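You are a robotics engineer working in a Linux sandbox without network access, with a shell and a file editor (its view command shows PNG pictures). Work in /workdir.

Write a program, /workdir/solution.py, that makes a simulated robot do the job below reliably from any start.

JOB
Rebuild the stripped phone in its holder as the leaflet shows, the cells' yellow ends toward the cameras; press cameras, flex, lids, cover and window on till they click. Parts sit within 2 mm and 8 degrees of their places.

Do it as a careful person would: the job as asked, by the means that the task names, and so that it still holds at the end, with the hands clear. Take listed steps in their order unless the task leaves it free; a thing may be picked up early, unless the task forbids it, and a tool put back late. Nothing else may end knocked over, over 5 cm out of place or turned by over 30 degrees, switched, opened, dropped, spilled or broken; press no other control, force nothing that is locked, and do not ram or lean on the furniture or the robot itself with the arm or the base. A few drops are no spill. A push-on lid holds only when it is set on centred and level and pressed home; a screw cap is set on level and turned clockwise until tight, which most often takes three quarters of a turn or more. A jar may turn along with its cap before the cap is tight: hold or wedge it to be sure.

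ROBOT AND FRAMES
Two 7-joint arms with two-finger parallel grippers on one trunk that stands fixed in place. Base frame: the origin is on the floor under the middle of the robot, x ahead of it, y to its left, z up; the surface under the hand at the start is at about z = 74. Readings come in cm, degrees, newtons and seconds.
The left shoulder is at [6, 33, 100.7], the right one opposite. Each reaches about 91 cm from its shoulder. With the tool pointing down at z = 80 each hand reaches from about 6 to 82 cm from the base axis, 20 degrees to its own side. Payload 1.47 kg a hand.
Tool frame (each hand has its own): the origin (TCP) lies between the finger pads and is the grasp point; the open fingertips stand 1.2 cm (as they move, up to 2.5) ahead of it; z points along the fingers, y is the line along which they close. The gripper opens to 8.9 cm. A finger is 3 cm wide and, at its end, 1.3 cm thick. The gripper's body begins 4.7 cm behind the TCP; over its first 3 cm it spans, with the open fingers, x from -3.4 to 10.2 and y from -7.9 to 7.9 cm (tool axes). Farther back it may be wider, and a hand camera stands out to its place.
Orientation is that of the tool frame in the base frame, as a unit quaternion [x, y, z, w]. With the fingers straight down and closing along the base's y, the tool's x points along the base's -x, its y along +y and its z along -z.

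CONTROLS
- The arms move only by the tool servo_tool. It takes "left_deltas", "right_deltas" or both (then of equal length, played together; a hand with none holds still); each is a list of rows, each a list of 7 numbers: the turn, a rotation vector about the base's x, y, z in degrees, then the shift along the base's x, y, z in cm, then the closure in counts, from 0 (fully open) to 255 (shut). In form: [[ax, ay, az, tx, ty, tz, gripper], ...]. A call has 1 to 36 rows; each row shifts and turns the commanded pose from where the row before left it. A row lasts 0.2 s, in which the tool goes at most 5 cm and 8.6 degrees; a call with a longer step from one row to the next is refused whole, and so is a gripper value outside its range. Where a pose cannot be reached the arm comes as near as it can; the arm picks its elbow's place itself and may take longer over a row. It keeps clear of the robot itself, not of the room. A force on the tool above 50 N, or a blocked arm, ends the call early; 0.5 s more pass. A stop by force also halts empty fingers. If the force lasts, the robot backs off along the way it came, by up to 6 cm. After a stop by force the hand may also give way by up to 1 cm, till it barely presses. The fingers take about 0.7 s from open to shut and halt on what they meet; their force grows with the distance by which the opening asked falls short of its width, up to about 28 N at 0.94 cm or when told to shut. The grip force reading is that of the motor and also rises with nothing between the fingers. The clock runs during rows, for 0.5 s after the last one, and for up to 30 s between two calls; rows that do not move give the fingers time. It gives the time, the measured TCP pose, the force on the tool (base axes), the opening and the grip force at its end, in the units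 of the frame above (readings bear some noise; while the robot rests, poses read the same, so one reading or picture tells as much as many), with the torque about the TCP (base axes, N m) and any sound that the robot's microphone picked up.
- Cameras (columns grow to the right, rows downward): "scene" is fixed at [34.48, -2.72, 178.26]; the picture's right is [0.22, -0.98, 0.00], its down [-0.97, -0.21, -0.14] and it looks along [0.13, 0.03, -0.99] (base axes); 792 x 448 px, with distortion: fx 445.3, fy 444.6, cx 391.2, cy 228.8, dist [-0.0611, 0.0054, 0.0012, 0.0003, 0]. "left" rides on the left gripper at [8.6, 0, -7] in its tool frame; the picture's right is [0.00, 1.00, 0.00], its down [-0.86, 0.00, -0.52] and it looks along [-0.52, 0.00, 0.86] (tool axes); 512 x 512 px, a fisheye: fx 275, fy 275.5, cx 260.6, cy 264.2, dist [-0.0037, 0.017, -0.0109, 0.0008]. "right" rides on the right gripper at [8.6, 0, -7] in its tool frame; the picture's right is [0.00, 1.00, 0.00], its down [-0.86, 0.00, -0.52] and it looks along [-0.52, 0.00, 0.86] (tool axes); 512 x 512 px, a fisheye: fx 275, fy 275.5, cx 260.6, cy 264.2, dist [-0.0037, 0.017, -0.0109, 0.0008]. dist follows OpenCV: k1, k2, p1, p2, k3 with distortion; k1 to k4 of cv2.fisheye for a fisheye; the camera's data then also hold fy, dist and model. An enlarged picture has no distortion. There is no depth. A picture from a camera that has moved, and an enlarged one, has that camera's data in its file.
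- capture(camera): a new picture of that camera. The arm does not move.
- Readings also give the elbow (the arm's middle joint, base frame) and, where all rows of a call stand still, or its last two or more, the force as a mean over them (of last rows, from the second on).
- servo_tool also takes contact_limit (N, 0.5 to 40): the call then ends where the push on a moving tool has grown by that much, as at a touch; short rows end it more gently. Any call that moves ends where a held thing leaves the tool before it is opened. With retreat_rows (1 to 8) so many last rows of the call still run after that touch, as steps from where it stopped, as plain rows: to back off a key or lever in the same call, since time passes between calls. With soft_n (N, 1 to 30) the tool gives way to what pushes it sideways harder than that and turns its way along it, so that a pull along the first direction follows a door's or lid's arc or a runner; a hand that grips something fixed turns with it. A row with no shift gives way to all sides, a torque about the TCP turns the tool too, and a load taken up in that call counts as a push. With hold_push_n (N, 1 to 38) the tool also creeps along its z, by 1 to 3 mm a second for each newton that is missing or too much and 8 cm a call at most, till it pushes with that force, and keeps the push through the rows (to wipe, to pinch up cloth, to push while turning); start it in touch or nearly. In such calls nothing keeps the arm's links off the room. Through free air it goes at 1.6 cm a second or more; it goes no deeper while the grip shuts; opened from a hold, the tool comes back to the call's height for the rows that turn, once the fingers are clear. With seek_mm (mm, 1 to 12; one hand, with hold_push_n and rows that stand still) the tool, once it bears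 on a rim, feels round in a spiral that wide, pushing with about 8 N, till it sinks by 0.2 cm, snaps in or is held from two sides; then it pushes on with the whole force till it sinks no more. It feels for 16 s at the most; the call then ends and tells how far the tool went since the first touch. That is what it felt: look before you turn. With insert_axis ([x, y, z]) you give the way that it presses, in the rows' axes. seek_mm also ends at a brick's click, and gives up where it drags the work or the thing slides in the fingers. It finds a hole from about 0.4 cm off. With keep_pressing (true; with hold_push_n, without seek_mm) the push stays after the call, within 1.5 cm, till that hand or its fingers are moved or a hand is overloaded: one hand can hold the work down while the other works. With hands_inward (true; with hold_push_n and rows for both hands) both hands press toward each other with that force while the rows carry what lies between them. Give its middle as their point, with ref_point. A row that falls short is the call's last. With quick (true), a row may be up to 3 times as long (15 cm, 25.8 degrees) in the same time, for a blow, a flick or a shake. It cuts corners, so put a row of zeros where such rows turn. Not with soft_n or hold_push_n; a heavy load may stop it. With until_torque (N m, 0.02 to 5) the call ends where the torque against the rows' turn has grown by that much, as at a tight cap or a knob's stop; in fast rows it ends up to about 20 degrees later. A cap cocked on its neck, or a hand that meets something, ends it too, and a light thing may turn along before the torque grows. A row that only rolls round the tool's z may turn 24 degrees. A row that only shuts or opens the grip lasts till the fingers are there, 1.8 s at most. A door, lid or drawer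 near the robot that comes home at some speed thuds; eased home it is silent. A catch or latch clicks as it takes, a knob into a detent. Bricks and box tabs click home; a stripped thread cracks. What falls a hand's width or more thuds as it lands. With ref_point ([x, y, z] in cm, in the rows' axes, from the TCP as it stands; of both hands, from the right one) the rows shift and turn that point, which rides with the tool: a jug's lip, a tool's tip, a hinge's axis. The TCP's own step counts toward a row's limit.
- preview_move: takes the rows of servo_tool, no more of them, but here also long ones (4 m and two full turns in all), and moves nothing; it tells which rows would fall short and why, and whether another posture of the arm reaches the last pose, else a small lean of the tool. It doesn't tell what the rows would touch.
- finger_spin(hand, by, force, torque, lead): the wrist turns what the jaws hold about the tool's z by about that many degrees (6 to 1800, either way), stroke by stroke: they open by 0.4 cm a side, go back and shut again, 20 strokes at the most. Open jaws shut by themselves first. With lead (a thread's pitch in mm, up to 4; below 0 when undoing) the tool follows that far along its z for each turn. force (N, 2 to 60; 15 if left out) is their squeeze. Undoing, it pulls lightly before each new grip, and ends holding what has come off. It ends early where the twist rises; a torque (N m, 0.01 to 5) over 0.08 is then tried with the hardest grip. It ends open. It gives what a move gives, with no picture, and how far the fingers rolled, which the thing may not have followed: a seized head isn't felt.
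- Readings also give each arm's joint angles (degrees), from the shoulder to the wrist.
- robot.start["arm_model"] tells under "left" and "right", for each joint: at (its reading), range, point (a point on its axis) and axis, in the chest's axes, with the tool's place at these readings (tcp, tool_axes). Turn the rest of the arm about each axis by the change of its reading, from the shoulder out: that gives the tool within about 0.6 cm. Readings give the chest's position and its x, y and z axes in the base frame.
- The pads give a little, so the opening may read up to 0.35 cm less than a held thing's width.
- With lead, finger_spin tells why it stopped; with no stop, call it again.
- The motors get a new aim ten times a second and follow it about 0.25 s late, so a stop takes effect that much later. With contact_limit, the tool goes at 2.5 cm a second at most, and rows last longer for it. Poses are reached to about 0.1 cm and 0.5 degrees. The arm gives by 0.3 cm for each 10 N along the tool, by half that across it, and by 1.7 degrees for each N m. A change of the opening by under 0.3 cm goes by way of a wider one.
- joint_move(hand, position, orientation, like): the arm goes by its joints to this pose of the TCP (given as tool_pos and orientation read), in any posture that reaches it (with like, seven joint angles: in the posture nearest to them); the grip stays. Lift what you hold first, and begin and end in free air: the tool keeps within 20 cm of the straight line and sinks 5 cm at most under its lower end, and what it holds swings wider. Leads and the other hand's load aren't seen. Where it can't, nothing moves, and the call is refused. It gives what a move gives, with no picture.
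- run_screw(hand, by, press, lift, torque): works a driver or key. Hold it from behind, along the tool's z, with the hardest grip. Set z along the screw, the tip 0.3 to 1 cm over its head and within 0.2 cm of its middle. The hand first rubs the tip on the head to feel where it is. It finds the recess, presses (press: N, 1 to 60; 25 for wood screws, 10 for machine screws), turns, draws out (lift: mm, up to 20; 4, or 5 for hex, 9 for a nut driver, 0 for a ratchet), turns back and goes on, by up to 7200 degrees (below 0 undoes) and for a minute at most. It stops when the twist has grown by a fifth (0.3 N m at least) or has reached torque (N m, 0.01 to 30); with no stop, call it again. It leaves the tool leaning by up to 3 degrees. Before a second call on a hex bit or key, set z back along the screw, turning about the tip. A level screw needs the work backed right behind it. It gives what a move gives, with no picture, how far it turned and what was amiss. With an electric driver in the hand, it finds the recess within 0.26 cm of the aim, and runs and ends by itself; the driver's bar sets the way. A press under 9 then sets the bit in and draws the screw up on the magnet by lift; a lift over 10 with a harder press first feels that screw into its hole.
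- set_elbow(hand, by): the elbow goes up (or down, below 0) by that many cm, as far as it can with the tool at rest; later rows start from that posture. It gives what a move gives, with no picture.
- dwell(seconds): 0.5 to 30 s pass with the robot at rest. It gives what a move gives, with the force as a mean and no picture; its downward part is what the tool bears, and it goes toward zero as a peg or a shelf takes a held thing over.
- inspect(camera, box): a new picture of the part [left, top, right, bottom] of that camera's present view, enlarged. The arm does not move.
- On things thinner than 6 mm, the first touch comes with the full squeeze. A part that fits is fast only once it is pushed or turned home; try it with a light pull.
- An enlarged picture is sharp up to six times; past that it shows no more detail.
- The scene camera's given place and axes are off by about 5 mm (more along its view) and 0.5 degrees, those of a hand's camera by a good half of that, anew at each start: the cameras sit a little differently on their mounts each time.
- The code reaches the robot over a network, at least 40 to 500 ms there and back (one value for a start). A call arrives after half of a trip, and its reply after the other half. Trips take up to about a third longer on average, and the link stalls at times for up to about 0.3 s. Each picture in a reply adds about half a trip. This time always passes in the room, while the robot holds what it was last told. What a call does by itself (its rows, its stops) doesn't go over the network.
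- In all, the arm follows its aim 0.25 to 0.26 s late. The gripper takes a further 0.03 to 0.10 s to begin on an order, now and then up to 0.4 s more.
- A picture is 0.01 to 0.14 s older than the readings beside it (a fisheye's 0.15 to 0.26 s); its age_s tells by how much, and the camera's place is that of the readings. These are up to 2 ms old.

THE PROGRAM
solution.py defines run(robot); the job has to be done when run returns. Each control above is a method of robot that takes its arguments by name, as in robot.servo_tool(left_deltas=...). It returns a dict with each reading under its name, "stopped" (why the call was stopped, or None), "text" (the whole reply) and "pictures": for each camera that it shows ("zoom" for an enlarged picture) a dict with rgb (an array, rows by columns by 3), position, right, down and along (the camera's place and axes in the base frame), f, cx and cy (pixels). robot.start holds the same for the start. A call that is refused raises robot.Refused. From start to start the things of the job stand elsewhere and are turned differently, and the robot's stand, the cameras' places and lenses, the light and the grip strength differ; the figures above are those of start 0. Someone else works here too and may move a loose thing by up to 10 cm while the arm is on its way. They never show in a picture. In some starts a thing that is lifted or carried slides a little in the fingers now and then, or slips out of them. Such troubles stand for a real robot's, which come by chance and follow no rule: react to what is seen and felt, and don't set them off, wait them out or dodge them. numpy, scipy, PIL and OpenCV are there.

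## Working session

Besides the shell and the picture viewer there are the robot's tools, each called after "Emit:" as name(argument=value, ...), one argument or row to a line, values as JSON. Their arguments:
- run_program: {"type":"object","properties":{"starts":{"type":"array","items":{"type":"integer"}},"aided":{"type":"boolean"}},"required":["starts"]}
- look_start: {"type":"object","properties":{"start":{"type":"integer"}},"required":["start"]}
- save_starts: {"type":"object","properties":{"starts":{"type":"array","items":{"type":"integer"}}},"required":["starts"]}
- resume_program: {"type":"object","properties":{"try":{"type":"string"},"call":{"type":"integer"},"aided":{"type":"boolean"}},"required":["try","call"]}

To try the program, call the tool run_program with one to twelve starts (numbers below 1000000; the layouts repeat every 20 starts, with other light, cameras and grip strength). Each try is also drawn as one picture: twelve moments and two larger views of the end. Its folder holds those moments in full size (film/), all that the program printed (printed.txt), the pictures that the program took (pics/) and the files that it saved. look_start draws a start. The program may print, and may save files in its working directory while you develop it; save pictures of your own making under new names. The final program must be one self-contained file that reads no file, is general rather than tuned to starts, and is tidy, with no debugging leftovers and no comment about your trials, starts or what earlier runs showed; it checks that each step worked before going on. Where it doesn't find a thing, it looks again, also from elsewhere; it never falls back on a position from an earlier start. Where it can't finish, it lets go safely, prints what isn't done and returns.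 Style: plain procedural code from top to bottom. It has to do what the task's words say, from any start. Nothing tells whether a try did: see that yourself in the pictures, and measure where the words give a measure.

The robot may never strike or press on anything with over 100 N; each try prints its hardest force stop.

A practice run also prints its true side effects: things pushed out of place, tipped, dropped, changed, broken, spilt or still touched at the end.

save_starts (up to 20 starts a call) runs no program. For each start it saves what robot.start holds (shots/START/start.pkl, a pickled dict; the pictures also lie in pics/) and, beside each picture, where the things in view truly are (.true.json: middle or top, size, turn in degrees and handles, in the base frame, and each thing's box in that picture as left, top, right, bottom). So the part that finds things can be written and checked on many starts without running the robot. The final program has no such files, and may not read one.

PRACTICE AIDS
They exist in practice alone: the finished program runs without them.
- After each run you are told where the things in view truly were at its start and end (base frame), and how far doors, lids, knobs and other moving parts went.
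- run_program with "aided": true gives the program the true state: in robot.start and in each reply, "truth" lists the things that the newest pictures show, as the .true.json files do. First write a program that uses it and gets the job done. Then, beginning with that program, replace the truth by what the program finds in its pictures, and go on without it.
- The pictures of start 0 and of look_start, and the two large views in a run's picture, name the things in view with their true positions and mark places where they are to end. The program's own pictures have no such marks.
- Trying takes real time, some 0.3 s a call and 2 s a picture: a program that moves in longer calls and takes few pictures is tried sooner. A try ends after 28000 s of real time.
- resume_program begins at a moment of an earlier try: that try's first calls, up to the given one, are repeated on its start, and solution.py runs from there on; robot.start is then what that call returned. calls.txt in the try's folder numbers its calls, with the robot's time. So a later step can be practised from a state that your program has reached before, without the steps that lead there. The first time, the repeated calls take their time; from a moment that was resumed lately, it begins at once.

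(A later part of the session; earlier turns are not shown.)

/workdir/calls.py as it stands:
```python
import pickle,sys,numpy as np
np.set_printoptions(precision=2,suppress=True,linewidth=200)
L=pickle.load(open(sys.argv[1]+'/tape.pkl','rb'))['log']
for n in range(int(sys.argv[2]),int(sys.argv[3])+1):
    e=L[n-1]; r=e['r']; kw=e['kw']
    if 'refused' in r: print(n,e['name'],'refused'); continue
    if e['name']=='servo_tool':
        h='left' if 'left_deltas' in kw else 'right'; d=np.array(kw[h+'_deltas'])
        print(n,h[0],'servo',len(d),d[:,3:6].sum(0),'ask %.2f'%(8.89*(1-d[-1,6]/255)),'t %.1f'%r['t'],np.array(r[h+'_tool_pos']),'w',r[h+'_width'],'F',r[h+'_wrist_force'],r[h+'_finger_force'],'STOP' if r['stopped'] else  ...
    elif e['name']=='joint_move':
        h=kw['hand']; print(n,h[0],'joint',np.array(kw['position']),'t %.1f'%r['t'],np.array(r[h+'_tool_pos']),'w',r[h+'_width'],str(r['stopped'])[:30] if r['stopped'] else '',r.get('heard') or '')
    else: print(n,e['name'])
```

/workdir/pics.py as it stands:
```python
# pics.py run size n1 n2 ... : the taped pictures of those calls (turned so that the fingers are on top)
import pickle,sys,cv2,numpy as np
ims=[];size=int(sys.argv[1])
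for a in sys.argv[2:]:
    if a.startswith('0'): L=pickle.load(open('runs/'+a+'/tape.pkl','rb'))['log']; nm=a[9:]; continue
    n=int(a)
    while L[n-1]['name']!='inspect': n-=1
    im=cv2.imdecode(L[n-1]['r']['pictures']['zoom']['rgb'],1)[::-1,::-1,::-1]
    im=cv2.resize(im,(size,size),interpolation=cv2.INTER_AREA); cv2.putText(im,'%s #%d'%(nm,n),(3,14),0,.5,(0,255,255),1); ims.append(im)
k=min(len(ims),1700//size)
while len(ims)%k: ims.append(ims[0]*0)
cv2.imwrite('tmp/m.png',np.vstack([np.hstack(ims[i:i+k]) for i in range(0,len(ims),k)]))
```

Emit:
run_program(
  starts=[0,13,4,12,1],
  aided=true,
)

```text
start 0: the program ran to its end; ended at 929 s after 402 calls; force stops 0; side effects: none; picture: runs/023_start0/film.png
truly, at the start (base frame, cm): battery cell middle [50.4, -20.3, 74.3], turned 76.0 degrees; battery cell middle [48.6, 17.2, 74.3], turned -134.0 degrees; earpiece middle [73.3, -13.8, 74.3], turned -9.0 degrees; main board middle [66.1, 20.4, 74.3], turned 138.0 degrees; usb board middle [54.8, 19.4, 74.3], turned 140.0 degrees; loudspeaker middle [40.8, 0.5, 74.3], turned 135.0 degrees; vibration motor middle [43.1, -14.0, 74.3], turned 133.0 degrees; front camera middle [65.0, -20.2, 74.3], turned 32.0 degrees; wide camera middle [57.1, -13.8, 74.4], turned -172.0 degrees; zoom camera middle [43.9, 24.8, 74.4], turned 138.0 degrees; flex bridge middle [63.3, -12.5, 74.3], turned 46.0 degrees; copper shield lid middle [41.0, 1.7, 74.6], turned -139.0 degrees; speaker lid middle [49.4, 9.0, 74.2], turned 138.0 degrees; teal back cover middle [64.4, -28.9, 74.5], turned 87.0 degrees; camera window middle [72.6, -19.9, 74.2], turned 155.0 degrees; end guide middle [54.2, 42.5, 75.1], turned -88.0 degrees
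truly, at the end (base frame, cm): battery cell middle [46.6, -25.1, 74.3], turned 67.0 degrees; battery cell middle [48.6, 17.2, 74.3], turned -134.0 degrees; earpiece middle [73.3, -13.8, 74.3], turned -9.0 degrees; main board middle [66.1, 20.4, 74.3], turned 138.0 degrees; usb board middle [54.8, 19.4, 74.3], turned 140.0 degrees; loudspeaker middle [40.8, 0.5, 74.3], turned 135.0 degrees; vibration motor middle [43.1, -14.0, 74.3], turned 133.0 degrees; front camera middle [42.3, -20.5, 74.3], turned 2.0 degrees; wide camera middle [57.1, -13.8, 74.4], turned -172.0 degrees; zoom camera middle [43.9, 24.8, 74.4], turned 138.0 degrees; flex bridge middle [63.3, -12.6, 74.3], turned 46.0 degrees; copper shield lid middle [41.0, 1.7, 74.6], turned -139.0 degrees; speaker lid middle [40.7, -20.1, 74.2], turned 151.0 degrees; teal back cover middle [64.4, -28.9, 74.5], turned 87.0 degrees; camera window middle [72.6, -19.9, 74.2], turned 155.0 degrees; laminating mould middle [48.0, 62.5, 76.6], turned -90.0 degrees
cpu 550 calls 402 t 929

start 13: the program ran to its end; ended at 1161 s after 504 calls; force stops 0; side effects: none; picture: runs/023_start13/film.png
truly, at the start (base frame, cm): battery cell middle [26.7, 25.4, 74.3], turned -85.0 degrees; battery cell middle [24.5, 2.1, 74.3], turned 52.0 degrees; earpiece middle [51.7, 5.4, 74.3], turned 105.0 degrees; main board middle [35.6, -18.4, 74.3], turned 22.0 degrees; usb board middle [34.9, 13.3, 74.6], turned -9.0 degrees; loudspeaker middle [39.1, 7.4, 74.3], turned 134.0 degrees; vibration motor middle [47.9, 4.7, 74.3], turned -117.0 degrees; front camera middle [43.9, 21.9, 74.3], turned 97.0 degrees; wide camera middle [39.4, 25.6, 74.4], turned -135.0 degrees; zoom camera middle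 [43.4, 3.3, 74.4], turned -31.0 degrees; flex bridge middle [50.4, 11.8, 74.3], turned -25.0 degrees; copper shield lid middle [60.2, 2.3, 74.2], turned -159.0 degrees; speaker lid middle [33.2, 12.8, 74.2], turned 81.0 degrees; teal back cover middle [49.8, -28.7, 74.5], turned 15.0 degrees; camera window middle [45.0, 17.2, 74.2], turned -160.0 degrees; thumb nut middle [53.0, 32.7, 74.8], turned 90.0 degrees
truly, at the end (base frame, cm): battery cell middle [26.7, 25.4, 74.3], turned -85.0 degrees; battery cell middle [24.2, 2.0, 74.3], turned 54.0 degrees; earpiece middle [51.7, 5.4, 74.3], turned 105.0 degrees; main board middle [35.6, -18.4, 74.3], turned 22.0 degrees; usb board middle [34.9, 13.3, 74.6], turned -9.0 degrees; loudspeaker middle [39.1, 7.4, 74.3], turned 134.0 degrees; vibration motor middle [29.7, -27.4, 74.5], turned -119.0 degrees; front camera middle [43.9, 21.9, 74.3], turned 97.0 degrees; wide camera middle [39.4, 25.6, 74.4], turned -135.0 degrees; zoom camera middle [43.4, 3.3, 74.4], turned -31.0 degrees; flex bridge middle [50.4, 11.8, 74.3], turned -25.0 degrees; copper shield lid middle [25.4, -23.1, 74.2], turned -120.0 degrees; speaker lid middle [33.2, 12.8, 74.2], turned 81.0 degrees; teal back cover middle [49.8, -28.7, 74.5], turned 15.0 degrees; camera window middle [45.0, 17.2, 74.2], turned -160.0 degrees; laminating mould middle [33.0, 57.5, 76.6], turned -90.0 degrees
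cpu 1170 calls 504 t 1160

start 4: the program ran to its end; ended at 1084 s after 412 calls; force stops 0; side effects: none; picture: runs/023_start4/film.png
truly, at the start (base frame, cm): battery cell middle [38.7, 11.7, 74.3], turned -6.0 degrees; battery cell middle [46.5, 11.7, 74.3], turned 147.0 degrees; earpiece middle [39.6, -13.7, 74.3], turned -166.0 degrees; main board middle [46.5, -17.7, 74.3], turned -167.0 degrees; usb board middle [25.1, -13.9, 74.3], turned 101.0 degrees; loudspeaker middle [24.7, -2.4, 74.3], turned 93.0 degrees; vibration motor middle [32.6, -20.4, 74.3], turned 69.0 degrees; front camera middle [33.9, 6.5, 74.3], turned -25.0 degrees; wide camera middle [25.3, 7.4, 74.4], turned -4.0 degrees; zoom camera middle [54.1, 17.7, 74.4], turned 175.0 degrees; flex bridge middle [58.1, -16.7, 74.3], turned 84.0 degrees; copper shield lid middle [35.2, 17.3, 74.2], turned -10.0 degrees; speaker lid middle [51.9, -20.9, 74.2], turned -81.0 degrees; teal back cover middle [32.2, -32.3, 74.5], turned 120.0 degrees; camera window middle [34.4, -16.0, 74.2], turned 25.0 degrees; parts rest middle [53.5, -5.0, 74.5], turned -90.0 degrees
truly, at the end (base frame, cm): battery cell middle [38.7, 11.7, 74.3], turned -6.0 degrees; battery cell middle [46.5, 11.7, 74.3], turned 147.0 degrees; earpiece middle [25.6, -23.0, 74.3], turned 60.0 degrees; main board middle [46.5, -17.7, 74.3], turned -167.0 degrees; usb board middle [24.6, -14.2, 74.3], turned 97.0 degrees; loudspeaker middle [24.7, -2.4, 74.3], turned 93.0 degrees; vibration motor middle [32.6, -20.4, 74.3], turned 69.0 degrees; front camera middle [33.9, 6.5, 74.3], turned -25.0 degrees; wide camera middle [25.3, 7.4, 74.4], turned -4.0 degrees; zoom camera middle [54.1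, 17.7, 74.4], turned 175.0 degrees; flex bridge middle [58.1, -16.7, 74.3], turned 84.0 degrees; copper shield lid middle [35.2, 17.3, 74.2], turned -10.0 degrees; speaker lid middle [51.9, -20.9, 74.2], turned -81.0 degrees; teal back cover middle [32.2, -32.3, 74.5], turned 120.0 degrees; camera window middle [34.2, -16.0, 74.2], turned 25.0 degrees; laminating mould middle [33.0, 57.5, 76.6], turned -90.0 degrees
cpu 1465 calls 412 t 1084

start 12: the program ran to its end; ended at 1176 s after 478 calls; force stops 0; side effects: none; picture: runs/023_start12/film.png
truly, at the start (base frame, cm): battery cell middle [36.0, 26.7, 74.3], turned -107.0 degrees; battery cell middle [34.4, 6.3, 74.3], turned -145.0 degrees; earpiece middle [40.4, 18.1, 74.3], turned -77.0 degrees; main board middle [35.4, -13.9, 74.3], turned 116.0 degrees; usb board middle [51.7, -18.5, 74.3], turned 32.0 degrees; loudspeaker middle [58.4, -16.1, 74.3], turned -101.0 degrees; vibration motor middle [43.6, -16.4, 74.3], turned -95.0 degrees; front camera middle [51.1, 21.4, 74.3], turned 35.0 degrees; wide camera middle [49.5, 7.6, 74.4], turned -27.0 degrees; zoom camera middle [50.2, 12.5, 74.4], turned 103.0 degrees; flex bridge middle [50.0, -24.9, 74.3], turned -135.0 degrees; copper shield lid middle [36.8, 24.4, 74.6], turned 90.0 degrees; speaker lid middle [44.4, -17.8, 74.5], turned 8.0 degrees; teal back cover middle [51.4, -35.0, 74.5], turned 73.0 degrees; camera window middle [35.9, -27.7, 74.2], turned 82.0 degrees; parts rest middle [58.5, -5.0, 74.5], turned -90.0 degrees
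truly, at the end (base frame, cm): battery cell middle [36.0, 26.7, 74.3], turned -107.0 degrees; battery cell middle [34.4, 6.3, 74.3], turned -145.0 degrees; earpiece middle [40.4, 18.1, 74.3], turned -77.0 degrees; main board middle [35.3, -13.9, 74.3], turned 116.0 degrees; usb board middle [51.7, -18.5, 74.3], turned 32.0 degrees; loudspeaker middle [48.0, 7.4, 74.3], turned -120.0 degrees; vibration motor middle [43.6, -16.4, 74.3], turned -95.0 degrees; front camera middle [51.1, 21.4, 74.3], turned 35.0 degrees; wide camera middle [29.6, -22.4, 74.4], turned -30.0 degrees; zoom camera middle [50.2, 12.5, 74.4], turned 103.0 degrees; flex bridge middle [50.0, -24.9, 74.3], turned -135.0 degrees; copper shield lid middle [36.8, 24.4, 74.6], turned 90.0 degrees; speaker lid middle [44.4, -17.8, 74.5], turned 8.0 degrees; teal back cover middle [51.4, -35.0, 74.5], turned 73.0 degrees; camera window middle [35.9, -27.7, 74.2], turned 82.0 degrees; laminating mould middle [38.0, 57.5, 76.6], turned -90.0 degrees
cpu 1721 calls 478 t 1176

start 1: the program ran to its end; ended at 1157 s after 545 calls; force stops 0; side effects: none; picture: runs/023_start1/film.png
truly, at the start (base frame, cm): battery cell middle [45.7, 0.6, 74.3], turned -35.0 degrees; battery cell middle [49.7, 8.9, 74.3], turned -89.0 degrees; earpiece middle [38.4, 15.0, 74.3], turned 98.0 degrees; main board middle [61.0, -7.9, 74.3], turned -18.0 degrees; usb board middle [35.9, -34.4, 74.3], turned -162.0 degrees; loudspeaker middle [53.3, -29.3, 74.3], turned -102.0 degrees; vibration motor middle [43.8, 12.9, 74.3], turned 42.0 degrees; front camera middle [24.4, -14.3, 74.3], turned 79.0 degrees; wide camera middle [22.6, 4.8, 74.4], turned -138.0 degrees; zoom camera middle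 [56.5, 0.5, 74.4], turned 8.0 degrees; flex bridge middle [30.3, -0.5, 74.3], turned -64.0 degrees; copper shield lid middle [45.9, -18.3, 74.2], turned -41.0 degrees; speaker lid middle [41.9, -22.8, 74.2], turned 89.0 degrees; teal back cover middle [41.7, -43.7, 74.5], turned -108.0 degrees; camera window middle [49.6, -42.5, 74.8], turned -50.0 degrees; thumb nut middle [53.0, 27.7, 74.8], turned 90.0 degrees
truly, at the end (base frame, cm): battery cell middle [45.7, 0.6, 74.3], turned -35.0 degrees; battery cell middle [49.7, 8.9, 74.3], turned -89.0 degrees; earpiece middle [38.4, 15.0, 74.3], turned 98.0 degrees; main board middle [61.0, -7.9, 74.3], turned -18.0 degrees; usb board middle [35.9, -34.4, 74.3], turned -162.0 degrees; loudspeaker middle [53.3, -29.3, 74.3], turned -102.0 degrees; vibration motor middle [43.8, 12.9, 74.3], turned 42.0 degrees; front camera middle [24.4, -14.3, 74.3], turned 79.0 degrees; wide camera middle [22.6, 4.8, 74.4], turned -138.0 degrees; zoom camera middle [27.9, -27.8, 74.6], turned -60.0 degrees; flex bridge middle [30.3, -0.5, 74.3], turned -64.0 degrees; copper shield lid middle [33.4, -26.0, 74.9], turned 60.0 degrees; speaker lid middle [41.9, -22.8, 74.2], turned 89.0 degrees; teal back cover middle [41.7, -43.3, 74.5], turned -105.0 degrees; camera window middle [49.9, -43.1, 74.2], turned -20.0 degrees; laminating mould middle [33.0, 52.5, 76.6], turned -90.0 degrees
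cpu 245 calls 545 t 1157
```

```bash
cd /workdir; for s in 0 13; do echo == $s; grep -v "lying_flat\|calibrate\|survey" runs/023_start$s/trace.txt | sed -e "s/'middle': //g; s/'turn': //g; s/'size': //g; s/take \([0-9]*\) put None/\1/; s/room [0-9./]* //; s/gap 0.00 //" | cut -c1-215; done
```

```text
== 0
holder [53.52  0.02 76.62] y-0.0 t0.0
AT 61 front camera [ 64.96 -20.23  74.02] y31.7 t0.0 True [{'centre': [65.0, -20.2, 74.3], [0.9, 0.9, 0.5], 'yaw': 32.0, 'tilt': 0, 'foot_top_z': [74.0, 74.5]}]
PLAN None None
#69 take front camera right 180 off 0.00 w 0.9 depth 0.50 lean 0 slant 0 => [ 0.2   0.01 -2.5 ] y180.0 t0.3 w 0.87 depth 0.49
#76 lay_down True front camera 0.95 [ 42.3 -20. ]
AT 79 front camera [ 42.33 -19.89  74.02] y0.1 t0.0 True [{'centre': [42.4, -19.9, 74.3], [0.9, 0.9, 0.5], 'yaw': 0.0, 'tilt': 0, 'foot_top_z': [74.0, 74.5]}]
PLAN right 90 off -0.61 w 0.9 depth 0.50 lean 68 slant 0 [ 42.33 -21.08  76.78] y90.1 t13.5
#90 take front camera right 90 off -0.61 w 0.9 depth 0.50 lean 68 slant 0 => [ 1.55  0.   -2.41] y-89.9 t68.0 w 0.88 depth 0.57
OVER 99 front camera [{'centre': [42.4, -20.2, 74.3], [0.9, 0.9, 0.5], 'yaw': 0.0, 'tilt': 180, 'foot_top_z': [74.0, 74.5]}]
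SEEN front camera upside down 0.61 [ 42.5 -20. ] z72.88; front camera upside down 0.48 [ 48.2 -20.3] z73.36; front camera on its side 0.45 [ 42.6 -20. ] z72.92; front camera upside down 0.44 [ 48.5 -18.8] z73.47; fr
AT 103 front camera upside down [ 42.37 -20.15  74.02] y90.2 t0.0 True [{'centre': [42.4, -20.2, 74.3], [0.9, 0.9, 0.5], 'yaw': 0.0, 'tilt': 180, 'foot_top_z': [74.0, 74.5]}]
PLAN right 0 off -0.61 w 0.9 depth 0.47 lean 68 slant 0 [ 42.37 -21.34  76.78] y90.2 t13.5
#114 take front camera upside down right 0 off -0.61 w 0.9 depth 0.47 lean 68 slant 0 => [ 1.62  0.01 -2.31] y0.0 t67.9 w 0.88 depth 0.64
OVER 123 front camera [{'centre': [42.4, -20.5, 74.3], [0.9, 0.9, 0.5], 'yaw': 2.0, 'tilt': 0, 'foot_top_z': [74.0, 74.5]}]
SEEN front camera 0.56 [ 42.4 -20.4] z74.11; front camera upside down 0.37 [ 48.4 -18.9] z73.61; front camera upside down 0.35 [ 48.2 -20.4] z73.29; front camera on its side 0.28 [ 48.1 -20.5] z73.26; front camera o
#128 lying_anyhow front camera upside down 2 views -> [ 48.45 -18.94  74.15] y167.5 t6.6 0.47
AT 128 front camera upside down [ 48.45 -18.94  74.15] y167.5 t6.6 False [{'centre': [42.4, -20.5, 74.3], [0.9, 0.9, 0.5], 'yaw': 2.0, 'tilt': 0, 'foot_top_z': [74.0, 74.5]}]
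PLAN None None
#131 take front camera upside down right 90 off 0.00 w 0.9 depth 0.36 lean 0 slant 4 => None w 1.72
#139 lying_anyhow front camera upside down 2 views -> [ 48.42 -18.95  74.2 ] y162.9 t5.6 0.01
LOST front camera
#143 lying_anyhow speaker lid 2 views -> [49.52  9.09 73.94] y47.6 t4.1 0.70
AT 143 speaker lid [49.52  9.09 73.94] y47.6 t4.1 False [{'centre': [49.4, 9.0, 74.2], [1.7, 2.2, 0.4], 'yaw': 138.0, 'tilt': 0, 'foot_top_z': [74.0, 74.4]}]
PLAN None None
   #150 servo_tool stopped in row 3: the held thing left the tool; the commanded pose is now the measured one
#150 take speaker lid right 180 off 0.00 w 1.7 depth 0.35 lean 0 slant 1 => None w 1.26
#158 lying_anyhow speaker lid 2 views -> [49.46  8.99 74.17] y48.0 t0.5 0.86
AT 158 speaker lid [49.46  8.99 74.02] y48.0 t0.0 True [{'centre': [49.5, 9.0, 74.2], [1.7, 2.2, 0.4], 'yaw': 138.0, 'tilt': 0, 'foot_top_z': [74.0, 74.4]}]
PLAN None None
#167 take speaker lid right 180 off 0.00 w 1.7 depth 0.40 lean 0 slant 0 => [ 0.09  0.01 -2.49] y179.9 t0.4 w 1.74 depth 0.41
#174 lay_down True speaker lid 0.95 [40.5 -5.9]
AT 177 speaker lid [40.52 -5.92 74.02] y120.1 t0.0 True [{'centre': [40.5, -6.0, 74.2], [1.7, 2.2, 0.4], 'yaw': 30.0, 'tilt': 0, 'foot_top_z': [74.0, 74.4]}]
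PLAN right 0 off 0.04 w 1.7 depth 0.40 lean 68 slant 0 [40.97 -6.7  76.9 ] y120.1 t22.0
#187 take speaker lid right 0 off 0.04 w 1.7 depth 0.40 lean 68 slant 0 => [ 1.26  0.01 -3.1 ] y-0.3 t67.6 w 1.74 depth -0.20
OVER 197 speaker lid [{'centre': [40.0, -4.9, 75.1], [1.7, 2.2, 0.4], 'yaw': 30.0, 'tilt': 90, 'foot_top_z': [74.0, 76.2]}]
SEEN speaker lid on its end 0.85 [40.  -4.8] z72.22; speaker lid on its end 0.59 [40.2 -4.7] z72.87; speaker lid on its side 0.51 [39.8 -5. ] z73.29; speaker lid on its end 0.50 [39.7 -5. ] z72.83; speaker lid on it
AT 200 speaker lid on its end [39.97 -4.86 74.02] y119.9 t0.0 True [{'centre': [40.0, -4.9, 75.1], [1.7, 2.2, 0.4], 'yaw': 30.0, 'tilt': 90, 'foot_top_z': [74.0, 76.2]}]
PLAN right 0 off -0.61 w 1.7 depth 2.20 lean 68 slant 0 [40.46 -5.72 76.71] y119.9 t8.6
#210 take speaker lid on its end right 0 off -0.61 w 1.7 depth 2.20 lean 68 slant 0 => [ 1.52  0.01 -2.43] y-0.2 t67.4 w 1.69 depth 2.27
   #212 servo_tool stopped in row 14: the held thing left the tool; the commanded pose is now the measured one
OVER 219 speaker lid [{'centre': [39.2, -4.9, 74.2], [1.7, 2.2, 0.4], 'yaw': 58.0, 'tilt': 0, 'foot_top_z': [74.0, 74.4]}]
SEEN speaker lid upside down 0.91 [39.3 -4.9] z74.23; speaker lid on its side 0.70 [39.6 -4.3] z72.57; speaker lid on its end 0.68 [40.1 -5.4] z72.64; speaker lid on its end 0.68 [39.9 -4.5] z71.97; speaker lid 0.64
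AT 222 speaker lid upside down [39.3  -4.81 74.02] y147.9 t0.0 True [{'centre': [39.2, -4.9, 74.2], [1.7, 2.2, 0.4], 'yaw': 58.0, 'tilt': 0, 'foot_top_z': [74.0, 74.4]}]
PLAN None None
#230 take speaker lid upside down right 90 off 0.00 w 2.2 depth 0.40 lean 0 slant 0 => [-0.06  0.01 -2.49] y-90.1 t1.1 w 2.24 depth 0.40
#238 lay_down True speaker lid upside down 0.95 [ 40.5 -19.9]
AT 242 speaker lid upside down [ 40.86 -20.01  74.02] y59.7 t0.0 True [{'centre': [40.7, -20.1, 74.2], [1.7, 2.2, 0.4], 'yaw': 150.0, 'tilt': 0, 'foot_top_z': [74.0, 74.4]}]
PLAN left 0 off 0.04 w 1.7 depth 0.40 lean 68 slant 0 [ 40.4  -20.78  76.9 ] y59.7 t22.0
#252 take speaker lid upside down left 0 off 0.04 w 1.7 depth 0.40 lean 68 slant 0 => None w 1.26
OVER 261 speaker lid [{'centre': [40.7, -20.1, 74.2], [1.7, 2.2, 0.4], 'yaw': 150.0, 'tilt': 0, 'foot_top_z': [74.0, 74.4]}]
SEEN speaker lid upside down 0.87 [ 40.7 -20.1] z74.46; speaker lid 0.81 [ 40.7 -20.1] z74.38; speaker lid on its side 0.64 [ 40.1 -19.8] z72.74; speaker lid on its side 0.62 [ 41.3 -20.4] z72.76; speaker lid on its
AT 264 speaker lid upside down [ 40.73 -20.01  74.02] y60.5 t0.0 True [{'centre': [40.7, -20.1, 74.2], [1.7, 2.2, 0.4], 'yaw': 150.0, 'tilt': 0, 'foot_top_z': [74.0, 74.4]}]
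PLAN None None
#270 take speaker lid upside down right 180 off 0.00 w 1.7 depth 0.40 lean 0 slant 0 => None w 1.22
AT 277 flex [ 63.22 -12.41  74.02] y135.7 t0.0 True [{'centre': [63.3, -12.5, 74.3], [1.0, 7.4, 0.6], 'yaw': 46.0, 'tilt': 0, 'foot_top_z': [74.0, 74.5]}]
PLAN None None
#285 take flex right 0 off 0.00 w 1.0 depth 0.55 lean 0 slant 0 => [ 0.06  0.   -2.51] y-0.1 t0.1 w 0.99 depth 0.53
#292 lay_down True flex 0.95 [ 63.2 -12.5]
AT 295 flex [ 63.24 -12.44  74.02] y135.6 t0.0 True [{'centre': [63.3, -12.5, 74.3], [1.0, 7.4, 0.6], 'yaw': 46.0, 'tilt': 0, 'foot_top_z': [74.0, 74.5]}]
PLAN None None
#303 take flex right 0 off 0.00 w 1.0 depth 0.55 lean 0 slant 0 => [-0.06  0.   -2.5 ] y-0.0 t0.1 w 0.98 depth 0.53
#310 lay_down True flex 0.95 [ 63.3 -12.6]
AT 313 flex [ 63.18 -12.46  74.02] y135.6 t0.0 True [{'centre': [63.3, -12.5, 74.3], [1.0, 7.4, 0.6], 'yaw': 46.0, 'tilt': 0, 'foot_top_z': [74.0, 74.5]}]
PLAN None None
#321 take flex right 0 off 0.00 w 1.0 depth 0.55 lean 0 slant 0 => [-0.03 -0.   -2.51] y-0.1 t0.1 w 1.02 depth 0.53
#328 lay_down True flex 0.95 [ 63.3 -12.5]
AT 331 flex [ 63.29 -12.47  74.02] y135.5 t0.0 True [{'centre': [63.3, -12.5, 74.3], [1.0, 7.4, 0.6], 'yaw': 46.0, 'tilt': 0, 'foot_top_z': [74.0, 74.5]}]
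PLAN None None
#339 take flex right 0 off 0.00 w 1.0 depth 0.55 lean 0 slant 0 => [-0.04  0.   -2.5 ] y-0.0 t0.1 w 1.02 depth 0.53
#346 lay_down True flex 0.95 [ 63.4 -12.5]
AT 349 flex [ 63.56 -12.68  74.02] y135.6 t0.0 True [{'centre': [63.4, -12.5, 74.3], [1.0, 7.4, 0.6], 'yaw': 46.0, 'tilt': 0, 'foot_top_z': [74.0, 74.5]}]
PLAN None None
#357 take flex right 0 off 0.00 w 1.0 depth 0.55 lean 0 slant 0 => [ 0.04  0.   -2.48] y-0.1 t1.5 w 0.98 depth 0.55
#364 lay_down True flex 0.95 [ 63.5 -12.6]
AT 367 flex [ 63.34 -12.49  74.02] y135.6 t0.0 True [{'centre': [63.4, -12.5, 74.3], [1.0, 7.4, 0.6], 'yaw': 46.0, 'tilt': 0, 'foot_top_z': [74.0, 74.5]}]
PLAN None None
#375 take flex right 0 off 0.00 w 1.0 depth 0.55 lean 0 slant 0 => [ 0.07  0.   -2.5 ] y-0.1 t0.1 w 1.01 depth 0.53
#382 lay_down True flex 0.95 [ 63.4 -12.5]
AT 385 flex [ 63.44 -12.43  74.02] y135.5 t0.0 True [{'centre': [63.4, -12.5, 74.3], [1.0, 7.4, 0.6], 'yaw': 46.0, 'tilt': 0, 'foot_top_z': [74.0, 74.5]}]
PLAN None None
#393 take flex right 0 off 0.00 w 1.0 depth 0.55 lean 0 slant 0 => [-0.02 -0.   -2.51] y-0.0 t0.1 w 1.00 depth 0.53
#400 lay_down True flex 0.95 [ 63.3 -12.5]
cpu 550 calls 402 t 929
== 13
holder [38.47 -5.06 76.62] y-0.0 t0.0
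AT 66 copper lid [60.13  2.31 74.02] y110.9 t0.0 True [{'centre': [60.2, 2.3, 74.2], [2.2, 1.7, 0.5], 'yaw': -159.0, 'tilt': 0, 'foot_top_z': [74.0, 74.4]}]
PLAN None None
#74 take copper lid right 180 off 0.00 w 2.2 depth 0.45 lean 0 slant 0 => [ 0.03  0.02 -2.47] y179.9 t0.5 w 2.24 depth 0.48
#83 lay_down True copper lid 0.95 [ 31.5 -23.1]
AT 87 copper lid [ 31.64 -23.11  74.02] y149.8 t0.0 True [{'centre': [31.5, -23.1, 74.2], [2.2, 1.7, 0.5], 'yaw': -120.0, 'tilt': 0, 'foot_top_z': [74.0, 74.4]}]
PLAN left 0 off -0.21 w 2.2 depth 0.45 lean 68 slant 0 [ 32.63 -23.68  76.9 ] y149.8 t22.0
#100 take copper lid left 0 off -0.21 w 2.2 depth 0.45 lean 68 slant 0 => [ 1.31 -0.01 -2.96] y0.5 t67.7 w 2.22 depth -0.01
   #102 servo_tool left hand out of reach, approached as far as the arm can: row 15 (row 15: the arm would meet the other arm; short by 0.1 cm and 3.0 degrees)
OVER 114 copper lid [{'centre': [31.9, -23.2, 74.2], [2.2, 1.7, 0.5], 'yaw': -120.0, 'tilt': 180, 'foot_top_z': [74.0, 74.4]}]
SEEN copper lid 0.67 [ 31.9 -23.3] z73.37; copper lid upside down 0.67 [ 31.9 -23.3] z73.39; copper lid on its side 0.63 [ 31.5 -22.9] z72.98; copper lid on its end 0.60 [ 31.4 -23. ] z73.33; copper lid on its side 
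AT 118 copper lid upside down [ 32.02 -23.22  74.02] y149.8 t0.0 True [{'centre': [31.9, -23.2, 74.2], [2.2, 1.7, 0.5], 'yaw': -120.0, 'tilt': 180, 'foot_top_z': [74.0, 74.4]}]
PLAN left 0 off -0.21 w 2.2 depth 0.43 lean 68 slant 0 [ 33.01 -23.79  76.9 ] y149.8 t22.0
#131 take copper lid upside down left 0 off -0.21 w 2.2 depth 0.43 lean 68 slant 0 => [ 1.36 -0.01 -2.8 ] y-0.0 t66.4 w 2.25 depth 0.14
   #133 servo_tool left hand out of reach, approached as far as the arm can: row 15 (row 15: the arm would meet the other arm; short by 0.3 cm and 4.0 degrees)
OVER 145 copper lid [{'centre': [31.3, -22.7, 74.9], [2.2, 1.7, 0.5], 'yaw': -120.0, 'tilt': 90, 'foot_top_z': [74.0, 75.7]}]
SEEN copper lid on its end 0.81 [ 31.3 -22.7] z73.36; copper lid on its side 0.75 [ 31.4 -22.5] z73.08; copper lid on its side 0.73 [ 31.2 -22.9] z73.12; copper lid on its side 0.63 [ 31.3 -22.7] z73.14; copper lid 
AT 149 copper lid on its end [ 31.35 -22.85  74.02] y149.7 t0.0 True [{'centre': [31.3, -22.7, 74.9], [2.2, 1.7, 0.5], 'yaw': -120.0, 'tilt': 90, 'foot_top_z': [74.0, 75.7]}]
PLAN left 0 off -0.63 w 2.2 depth 1.70 lean 68 slant 0 [ 32.22 -23.35  76.71] y149.7 t8.6
#162 take copper lid on its end left 0 off -0.63 w 2.2 depth 1.70 lean 68 slant 0 => [ 1.59  0.   -2.31] y0.5 t68.4 w 2.23 depth 1.88
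OVER 175 copper lid [{'centre': [31.7, -22.7, 74.2], [2.2, 1.7, 0.5], 'yaw': -120.0, 'tilt': 0, 'foot_top_z': [74.0, 74.4]}]
SEEN copper lid upside down 0.83 [ 31.7 -22.8] z74.31; copper lid 0.83 [ 31.7 -22.8] z74.29; copper lid on its side 0.41 [ 31.3 -23.5] z72.40; copper lid on its side 0.39 [ 32.1 -22.1] z72.84; copper lid on its end 
AT 179 copper lid upside down [ 31.73 -22.63  74.02] y150.0 t0.0 True [{'centre': [31.7, -22.7, 74.2], [2.2, 1.7, 0.5], 'yaw': -120.0, 'tilt': 0, 'foot_top_z': [74.0, 74.4]}]
PLAN None None
#187 take copper lid upside down right 90 off 0.00 w 1.7 depth 0.43 lean 0 slant 0 => [ 0.13  0.   -2.53] y-90.0 t1.1 w 1.77 depth 0.40
#194 lay_down True copper lid upside down 0.95 [ 25.4 -23.2]
AT 197 copper lid upside down [ 25.6  -23.02  74.02] y150.1 t0.0 True [{'centre': [25.4, -23.1, 74.2], [2.2, 1.7, 0.5], 'yaw': -120.0, 'tilt': 0, 'foot_top_z': [74.0, 74.4]}]
PLAN left 0 off -0.21 w 2.2 depth 0.43 lean 68 slant 0 [ 26.59 -23.59  76.9 ] y150.1 t22.0
   #202 servo_tool left hand out of reach, approached as far as the arm can: row 7 (row 7: the arm would meet the other arm; short by 0.1 cm and 6.0 degrees)
#208 take copper lid upside down left 0 off -0.21 w 2.2 depth 0.43 lean 68 slant 0 => None w 1.71
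OVER 214 copper lid [{'centre': [25.4, -23.1, 74.2], [2.2, 1.7, 0.5], 'yaw': -120.0, 'tilt': 0, 'foot_top_z': [74.0, 74.4]}]
SEEN copper lid 0.85 [ 25.3 -23.1] z74.13; copper lid upside down 0.85 [ 25.3 -23.1] z74.14; copper lid on its side 0.41 [ 24.9 -23.7] z72.81; copper lid on its side 0.40 [ 25.7 -22.3] z72.19; copper lid on its end 
AT 217 copper lid [ 25.38 -23.14  74.02] y150.0 t0.0 True [{'centre': [25.4, -23.1, 74.2], [2.2, 1.7, 0.5], 'yaw': -120.0, 'tilt': 0, 'foot_top_z': [74.0, 74.4]}]
AT 219 motor [47.96  4.76 74.02] y-4.1 t0.0 True [{'centre': [47.9, 4.7, 74.3], [1.1, 1.1, 0.5], 'yaw': -117.0, 'tilt': 0, 'foot_top_z': [74.0, 74.5]}]
PLAN None None
#228 take motor left 150 off 0.00 w 1.1 depth 0.50 lean 0 slant 0 => [-0.07  0.   -2.51] y-150.0 t0.3 w 1.09 depth 0.48
#235 lay_down True motor 0.95 [31.5  6.9]
AT 239 motor [31.41  6.83 74.02] y-0.9 t0.0 True [{'centre': [31.4, 6.8, 74.3], [1.1, 1.1, 0.5], 'yaw': -172.0, 'tilt': 0, 'foot_top_z': [74.0, 74.5]}]
PLAN right 150 off -0.81 w 1.1 depth 0.50 lean 68 slant 0 [32.53  6.15 76.76] y149.1 t11.5
   #244 servo_tool right hand out of reach, approached as far as the arm can: row 10 (row 10: the arm would meet the other arm; short by 0.0 cm and 6.0 degrees)
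   #250 servo_tool stopped in row 8: the held thing left the tool; the commanded pose is now the measured one
#250 take motor right 150 off -0.81 w 1.1 depth 0.50 lean 68 slant 0 => None w 0.54
   #253 servo_tool right hand out of reach, approached as far as the arm can: row 2 (row 2: the arm would meet the other arm; short by 0.4 cm and 0.0 degrees)
OVER 259 motor [{'centre': [32.1, 6.5, 74.3], [1.1, 1.1, 0.5], 'yaw': -177.0, 'tilt': 0, 'foot_top_z': [74.0, 74.5]}]
SEEN motor 0.79 [32.   6.4] z74.01; motor upside down 0.61 [32.   6.5] z74.06
AT 262 motor upside down [32.06  6.45 74.02] y-0.8 t0.0 True [{'centre': [32.1, 6.5, 74.3], [1.1, 1.1, 0.5], 'yaw': -177.0, 'tilt': 0, 'foot_top_z': [74.0, 74.5]}]
PLAN None None
#270 take motor upside down left 135 off 0.00 w 1.1 depth 0.46 lean 0 slant 0 => [ 0.17  0.02 -2.52] y-135.0 t1.0 w 1.10 depth 0.43
#277 lay_down True motor upside down 0.95 [ 31.3 -23. ]
AT 280 motor upside down [ 31.31 -22.89  74.02] y0.6 t0.0 True [{'centre': [31.4, -23.0, 74.3], [1.1, 1.1, 0.5], 'yaw': -160.0, 'tilt': 0, 'foot_top_z': [74.0, 74.5]}]
PLAN left 150 off -0.81 w 1.1 depth 0.46 lean 68 slant 0 [ 32.45 -23.53  76.76] y150.6 t11.5
#290 take motor upside down left 150 off -0.81 w 1.1 depth 0.46 lean 68 slant 0 => [ 1.62 -0.   -2.24] y-150.2 t68.6 w 1.09 depth 0.72
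OVER 303 motor [{'centre': [31.1, -22.8, 74.5], [1.1, 1.1, 0.5], 'yaw': -118.0, 'tilt': 90, 'foot_top_z': [73.8, 75.3]}]
SEEN motor on its side 0.56 [ 31.1 -22.8] z73.53; motor on its side 0.50 [ 31.1 -22.8] z74.08; motor on its side 0.43 [ 31. -23.] z74.13; motor upside down 0.34 [ 31.1 -22.9] z74.06; motor upside down 0.23 [ 30.9 -2
#311 lying_anyhow motor on its side 2 views -> [ 31.16 -22.84  73.84] y155.2 t3.8 0.73
AT 311 motor on its side [ 31.16 -22.84  73.84] y155.2 t3.8 False [{'centre': [31.1, -22.8, 74.5], [1.1, 1.1, 0.5], 'yaw': -118.0, 'tilt': 90, 'foot_top_z': [73.8, 75.3]}]
PLAN None None
#320 take motor on its side right 0 off 0.00 w 1.1 depth 0.60 lean 0 slant 2 => [-0.06 -0.04 -3.  ] y-0.1 t3.8 w 1.09 depth 0.58
#327 lay_down True motor on its side 0.95 [ 29.5 -27. ]
#333 lying_anyhow motor on its side 2 views -> [ 29.58 -27.25  73.85] y147.6 t24.2 0.67
AT 333 motor on its side [ 29.58 -27.25  73.85] y147.6 t24.2 False [{'centre': [29.7, -27.1, 74.5], [1.1, 1.1, 0.5], 'yaw': -122.0, 'tilt': 90, 'foot_top_z': [73.8, 75.3]}]
PLAN None None
#341 take motor on its side right 90 off 0.00 w 0.5 depth 0.60 lean 0 slant 3 => [ 0.45 -0.06 -2.88] y-89.3 t24.2 w 0.51 depth 0.68
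#350 lay_down True motor on its side 0.95 [ 31.7 -22.7]
#357 lying_anyhow motor on its side 2 views -> [ 31.71 -22.91  73.92] y152.5 t4.9 0.74
AT 357 motor on its side [ 31.71 -22.91  73.92] y152.5 t4.9 False [{'centre': [31.6, -22.8, 74.5], [1.1, 1.1, 0.5], 'yaw': 60.0, 'tilt': 90, 'foot_top_z': [73.8, 75.3]}]
PLAN None None
#366 take motor on its side right 0 off 0.00 w 1.1 depth 0.61 lean 0 slant 3 => [-0.08  0.05 -3.  ] y0.1 t4.9 w 1.09 depth 0.59
#373 lay_down True motor on its side 0.95 [ 29.5 -27.1]
AT 376 cell [24.53  2.01 74.02] y141.9 t0.0 True [{'centre': [26.7, 25.4, 74.3], [2.4, 5.4, 0.6], 'yaw': -85.0, 'tilt': 0, 'foot_top_z': [74.0, 74.5]}, {'centre': [24.5, 2.1, 74.3], [2.4, 5.4, 0.6], 'yaw': 52.0, 'ti
PLAN None None
#384 take cell right 90 off 0.00 w 5.4 depth 0.55 lean 0 slant 0 => [ 0.17  0.01 -2.28] y-90.0 t0.6 w 5.39 depth 0.46
#391 lay_down True cell 0.95 [24.5  2. ]
#396 lying_anyhow cell 2 views -> [24.62  1.89 74.03] y142.2 t0.7 0.82
AT 396 cell [24.62  1.89 74.02] y142.2 t0.0 True [{'centre': [26.7, 25.4, 74.3], [2.4, 5.4, 0.6], 'yaw': -85.0, 'tilt': 0, 'foot_top_z': [74.0, 74.5]}, {'centre': [24.6, 2.0, 74.3], [2.4, 5.4, 0.6], 'yaw': 52.0, 'ti
PLAN None None
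#405 take cell right 90 off 0.00 w 5.4 depth 0.55 lean 0 slant 0 => [-0.05  0.01 -2.28] y-90.4 t0.7 w 5.38 depth 0.47
#412 lay_down True cell 0.95 [24.5  1.9]
AT 415 cell [24.47  1.84 74.02] y142.6 t0.0 True [{'centre': [26.7, 25.4, 74.3], [2.4, 5.4, 0.6], 'yaw': -85.0, 'tilt': 0, 'foot_top_z': [74.0, 74.5]}, {'centre': [24.5, 1.9, 74.3], [2.4, 5.4, 0.6], 'yaw': 52.0, 'ti
PLAN None None
#423 take cell right 90 off 0.00 w 5.4 depth 0.55 lean 0 slant 0 => [ 0.08  0.01 -2.28] y-90.3 t0.6 w 5.41 depth 0.47
#430 lay_down True cell 0.95 [24.4  1.8]
AT 433 cell [24.41  1.8  74.02] y142.7 t0.0 True [{'centre': [26.7, 25.4, 74.3], [2.4, 5.4, 0.6], 'yaw': -85.0, 'tilt': 0, 'foot_top_z': [74.0, 74.5]}, {'centre': [24.4, 1.9, 74.3], [2.4, 5.4, 0.6], 'yaw': 53.0, 'ti
PLAN None None
#441 take cell right 90 off 0.00 w 5.4 depth 0.55 lean 0 slant 0 => [ 0.12  0.01 -2.27] y-90.2 t0.6 w 5.40 depth 0.47
#448 lay_down True cell 0.95 [24.3  1.8]
AT 451 cell [24.45  1.72 74.02] y142.9 t0.0 True [{'centre': [26.7, 25.4, 74.3], [2.4, 5.4, 0.6], 'yaw': -85.0, 'tilt': 0, 'foot_top_z': [74.0, 74.5]}, {'centre': [24.4, 1.8, 74.3], [2.4, 5.4, 0.6], 'yaw': 53.0, 'ti
PLAN None None
#459 take cell right 90 off 0.00 w 5.4 depth 0.55 lean 0 slant 0 => [-0.02  0.01 -2.28] y-90.2 t0.7 w 5.42 depth 0.47
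#466 lay_down True cell 0.95 [24.3  1.7]
AT 469 cell [24.34  1.62 74.02] y143.5 t0.0 True [{'centre': [26.7, 25.4, 74.3], [2.4, 5.4, 0.6], 'yaw': -85.0, 'tilt': 0, 'foot_top_z': [74.0, 74.5]}, {'centre': [24.3, 1.8, 74.3], [2.4, 5.4, 0.6], 'yaw': 53.0, 'ti
PLAN None None
#477 take cell right 90 off 0.00 w 5.4 depth 0.55 lean 0 slant 0 => [-0.01  0.01 -2.28] y-90.1 t0.7 w 5.41 depth 0.47
#484 lay_down True cell 0.95 [24.3  1.8]
AT 487 cell [24.31  1.66 74.02] y143.6 t0.0 True [{'centre': [26.7, 25.4, 74.3], [2.4, 5.4, 0.6], 'yaw': -85.0, 'tilt': 0, 'foot_top_z': [74.0, 74.5]}, {'centre': [24.3, 1.8, 74.3], [2.4, 5.4, 0.6], 'yaw': 53.0, 'ti
PLAN None None
#495 take cell right 90 off 0.00 w 5.4 depth 0.55 lean 0 slant 0 => [-0.03  0.01 -2.28] y-90.0 t0.6 w 5.38 depth 0.47
#502 lay_down True cell 0.95 [24.2  1.9]
cpu 1170 calls 504 t 1160
```

```bash
cd /workdir; python3 pics.py 280 023_start0 85 90 103 109 114 123 182 187 200 205 210 222 225 230 247 264 267 147 | tail -1; python3 calls.py runs/023_start0 86 97 | cut -c1-150; python3 calls.py runs/023_start0 146 150 | cut -c1-150;  python3 calls.py runs/023_start0 266 270 | cut -c1-150
```

```text
86 r servo 1 [ 0.02 -0.06  0.  ] ask 1.40 t 162.0 [ 42.29 -18.22  77.15] w 1.36 F [-0.8, 0.6, 0.5] 0.0  
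87 r servo 14 [ 0.   0.  -1.3] ask 1.40 t 164.8 [ 42.4  -18.26  76.31] w 1.36 F [-0.8, -0.1, 0.4] 0.0 STOP 
88 r servo 8 [0. 0. 0.] ask 0.45 t 167.5 [ 42.34 -18.38  76.21] w 0.88 F [-0.3, -0.2, 0.1] 11.1  
89 r servo 5 [0.  0.  1.2] ask 0.45 t 169.2 [ 42.43 -18.35  77.51] w 0.88 F [-0.2, -0.5, 0.0] 10.2  
90 inspect
91 r servo 5 [0.   0.   4.11] ask 0.45 t 171.2 [ 42.38 -18.31  81.45] w 0.88 F [-0.4, -0.5, -0.6] 11.0  
92 r servo 15 [-0.01 -2.82  0.  ] ask 0.45 t 174.9 [ 42.38 -21.14  81.63] w 0.92 F [-0.6, -0.2, -0.3] 10.9  
93 r servo 3 [ 0.    0.   -2.84] ask 0.45 t 176.7 [ 42.42 -21.05  78.8 ] w 0.92 F [-0.9, -0.4, -0.3] 10.5  
94 r servo 21 [ 0.  0. -3.] ask 0.45 t 180.4 [ 42.43 -21.25  76.79] w 0.88 F [-0.5, -0.3, -1.2] 10.8 STOP 
95 r servo 3 [0. 0. 0.] ask 1.28 t 182.1 [ 42.37 -20.96  76.76] w 1.27 F [0.7, -0.9, 0.1] 0.0  
96 r servo 2 [0. 0. 1.] ask 1.28 t 183.2 [ 42.31 -21.14  77.71] w 1.27 F [0.8, -0.5, 0.7] 0.0  
97 r servo 2 [0.   0.   3.83] ask 1.28 t 184.3 [ 42.28 -21.04  81.63] w 1.27 F [0.3, 1.0, 0.1] 0.1  
146 r servo 10 [ 0.    0.   -4.22] ask 2.50 t 266.9 [49.45  9.05 77.32] w 2.44 F [0.0, 0.3, -0.4] 0.0  
147 inspect
148 r servo 1 [0.13 0.18 0.  ] ask 2.50 t 268.1 [49.56  9.37 77.31] w 2.44 F [0.2, 0.7, 0.5] 0.1  
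149 r servo 8 [ 0.    0.   -0.66] ask 2.50 t 270.4 [49.52  9.17 76.76] w 2.44 F [-0.2, -0.1, -0.8] 0.0  
150 r servo 4 [0. 0. 0.] ask 1.25 t 271.9 [49.57  9.28 76.95] w 1.26 F [0.4, 0.2, 1.1] 0.0 STOP 
266 r servo 10 [ 0.   0.  -4.2] ask 2.20 t 507.4 [ 40.7  -19.97  77.51] w 2.26 F [0.4, 0.6, 0.0] 0.0  
267 inspect
268 r servo 1 [-0.02 -0.11  0.  ] ask 2.20 t 508.7 [ 40.7  -19.97  77.53] w 2.26 F [-0.2, -0.8, -0.5] 0.1  
269 r servo 13 [ 0.    0.   -1.16] ask 2.20 t 510.5 [ 40.72 -20.12  77.01] w 2.2 F [0.3, -0.1, 0.6] 0.0 STOP 
270 r servo 8 [0. 0. 0.] ask 1.25 t 513.0 [ 40.75 -20.1   77.11] w 1.22 F [-0.5, -0.1, 1.0] 0.0  
```

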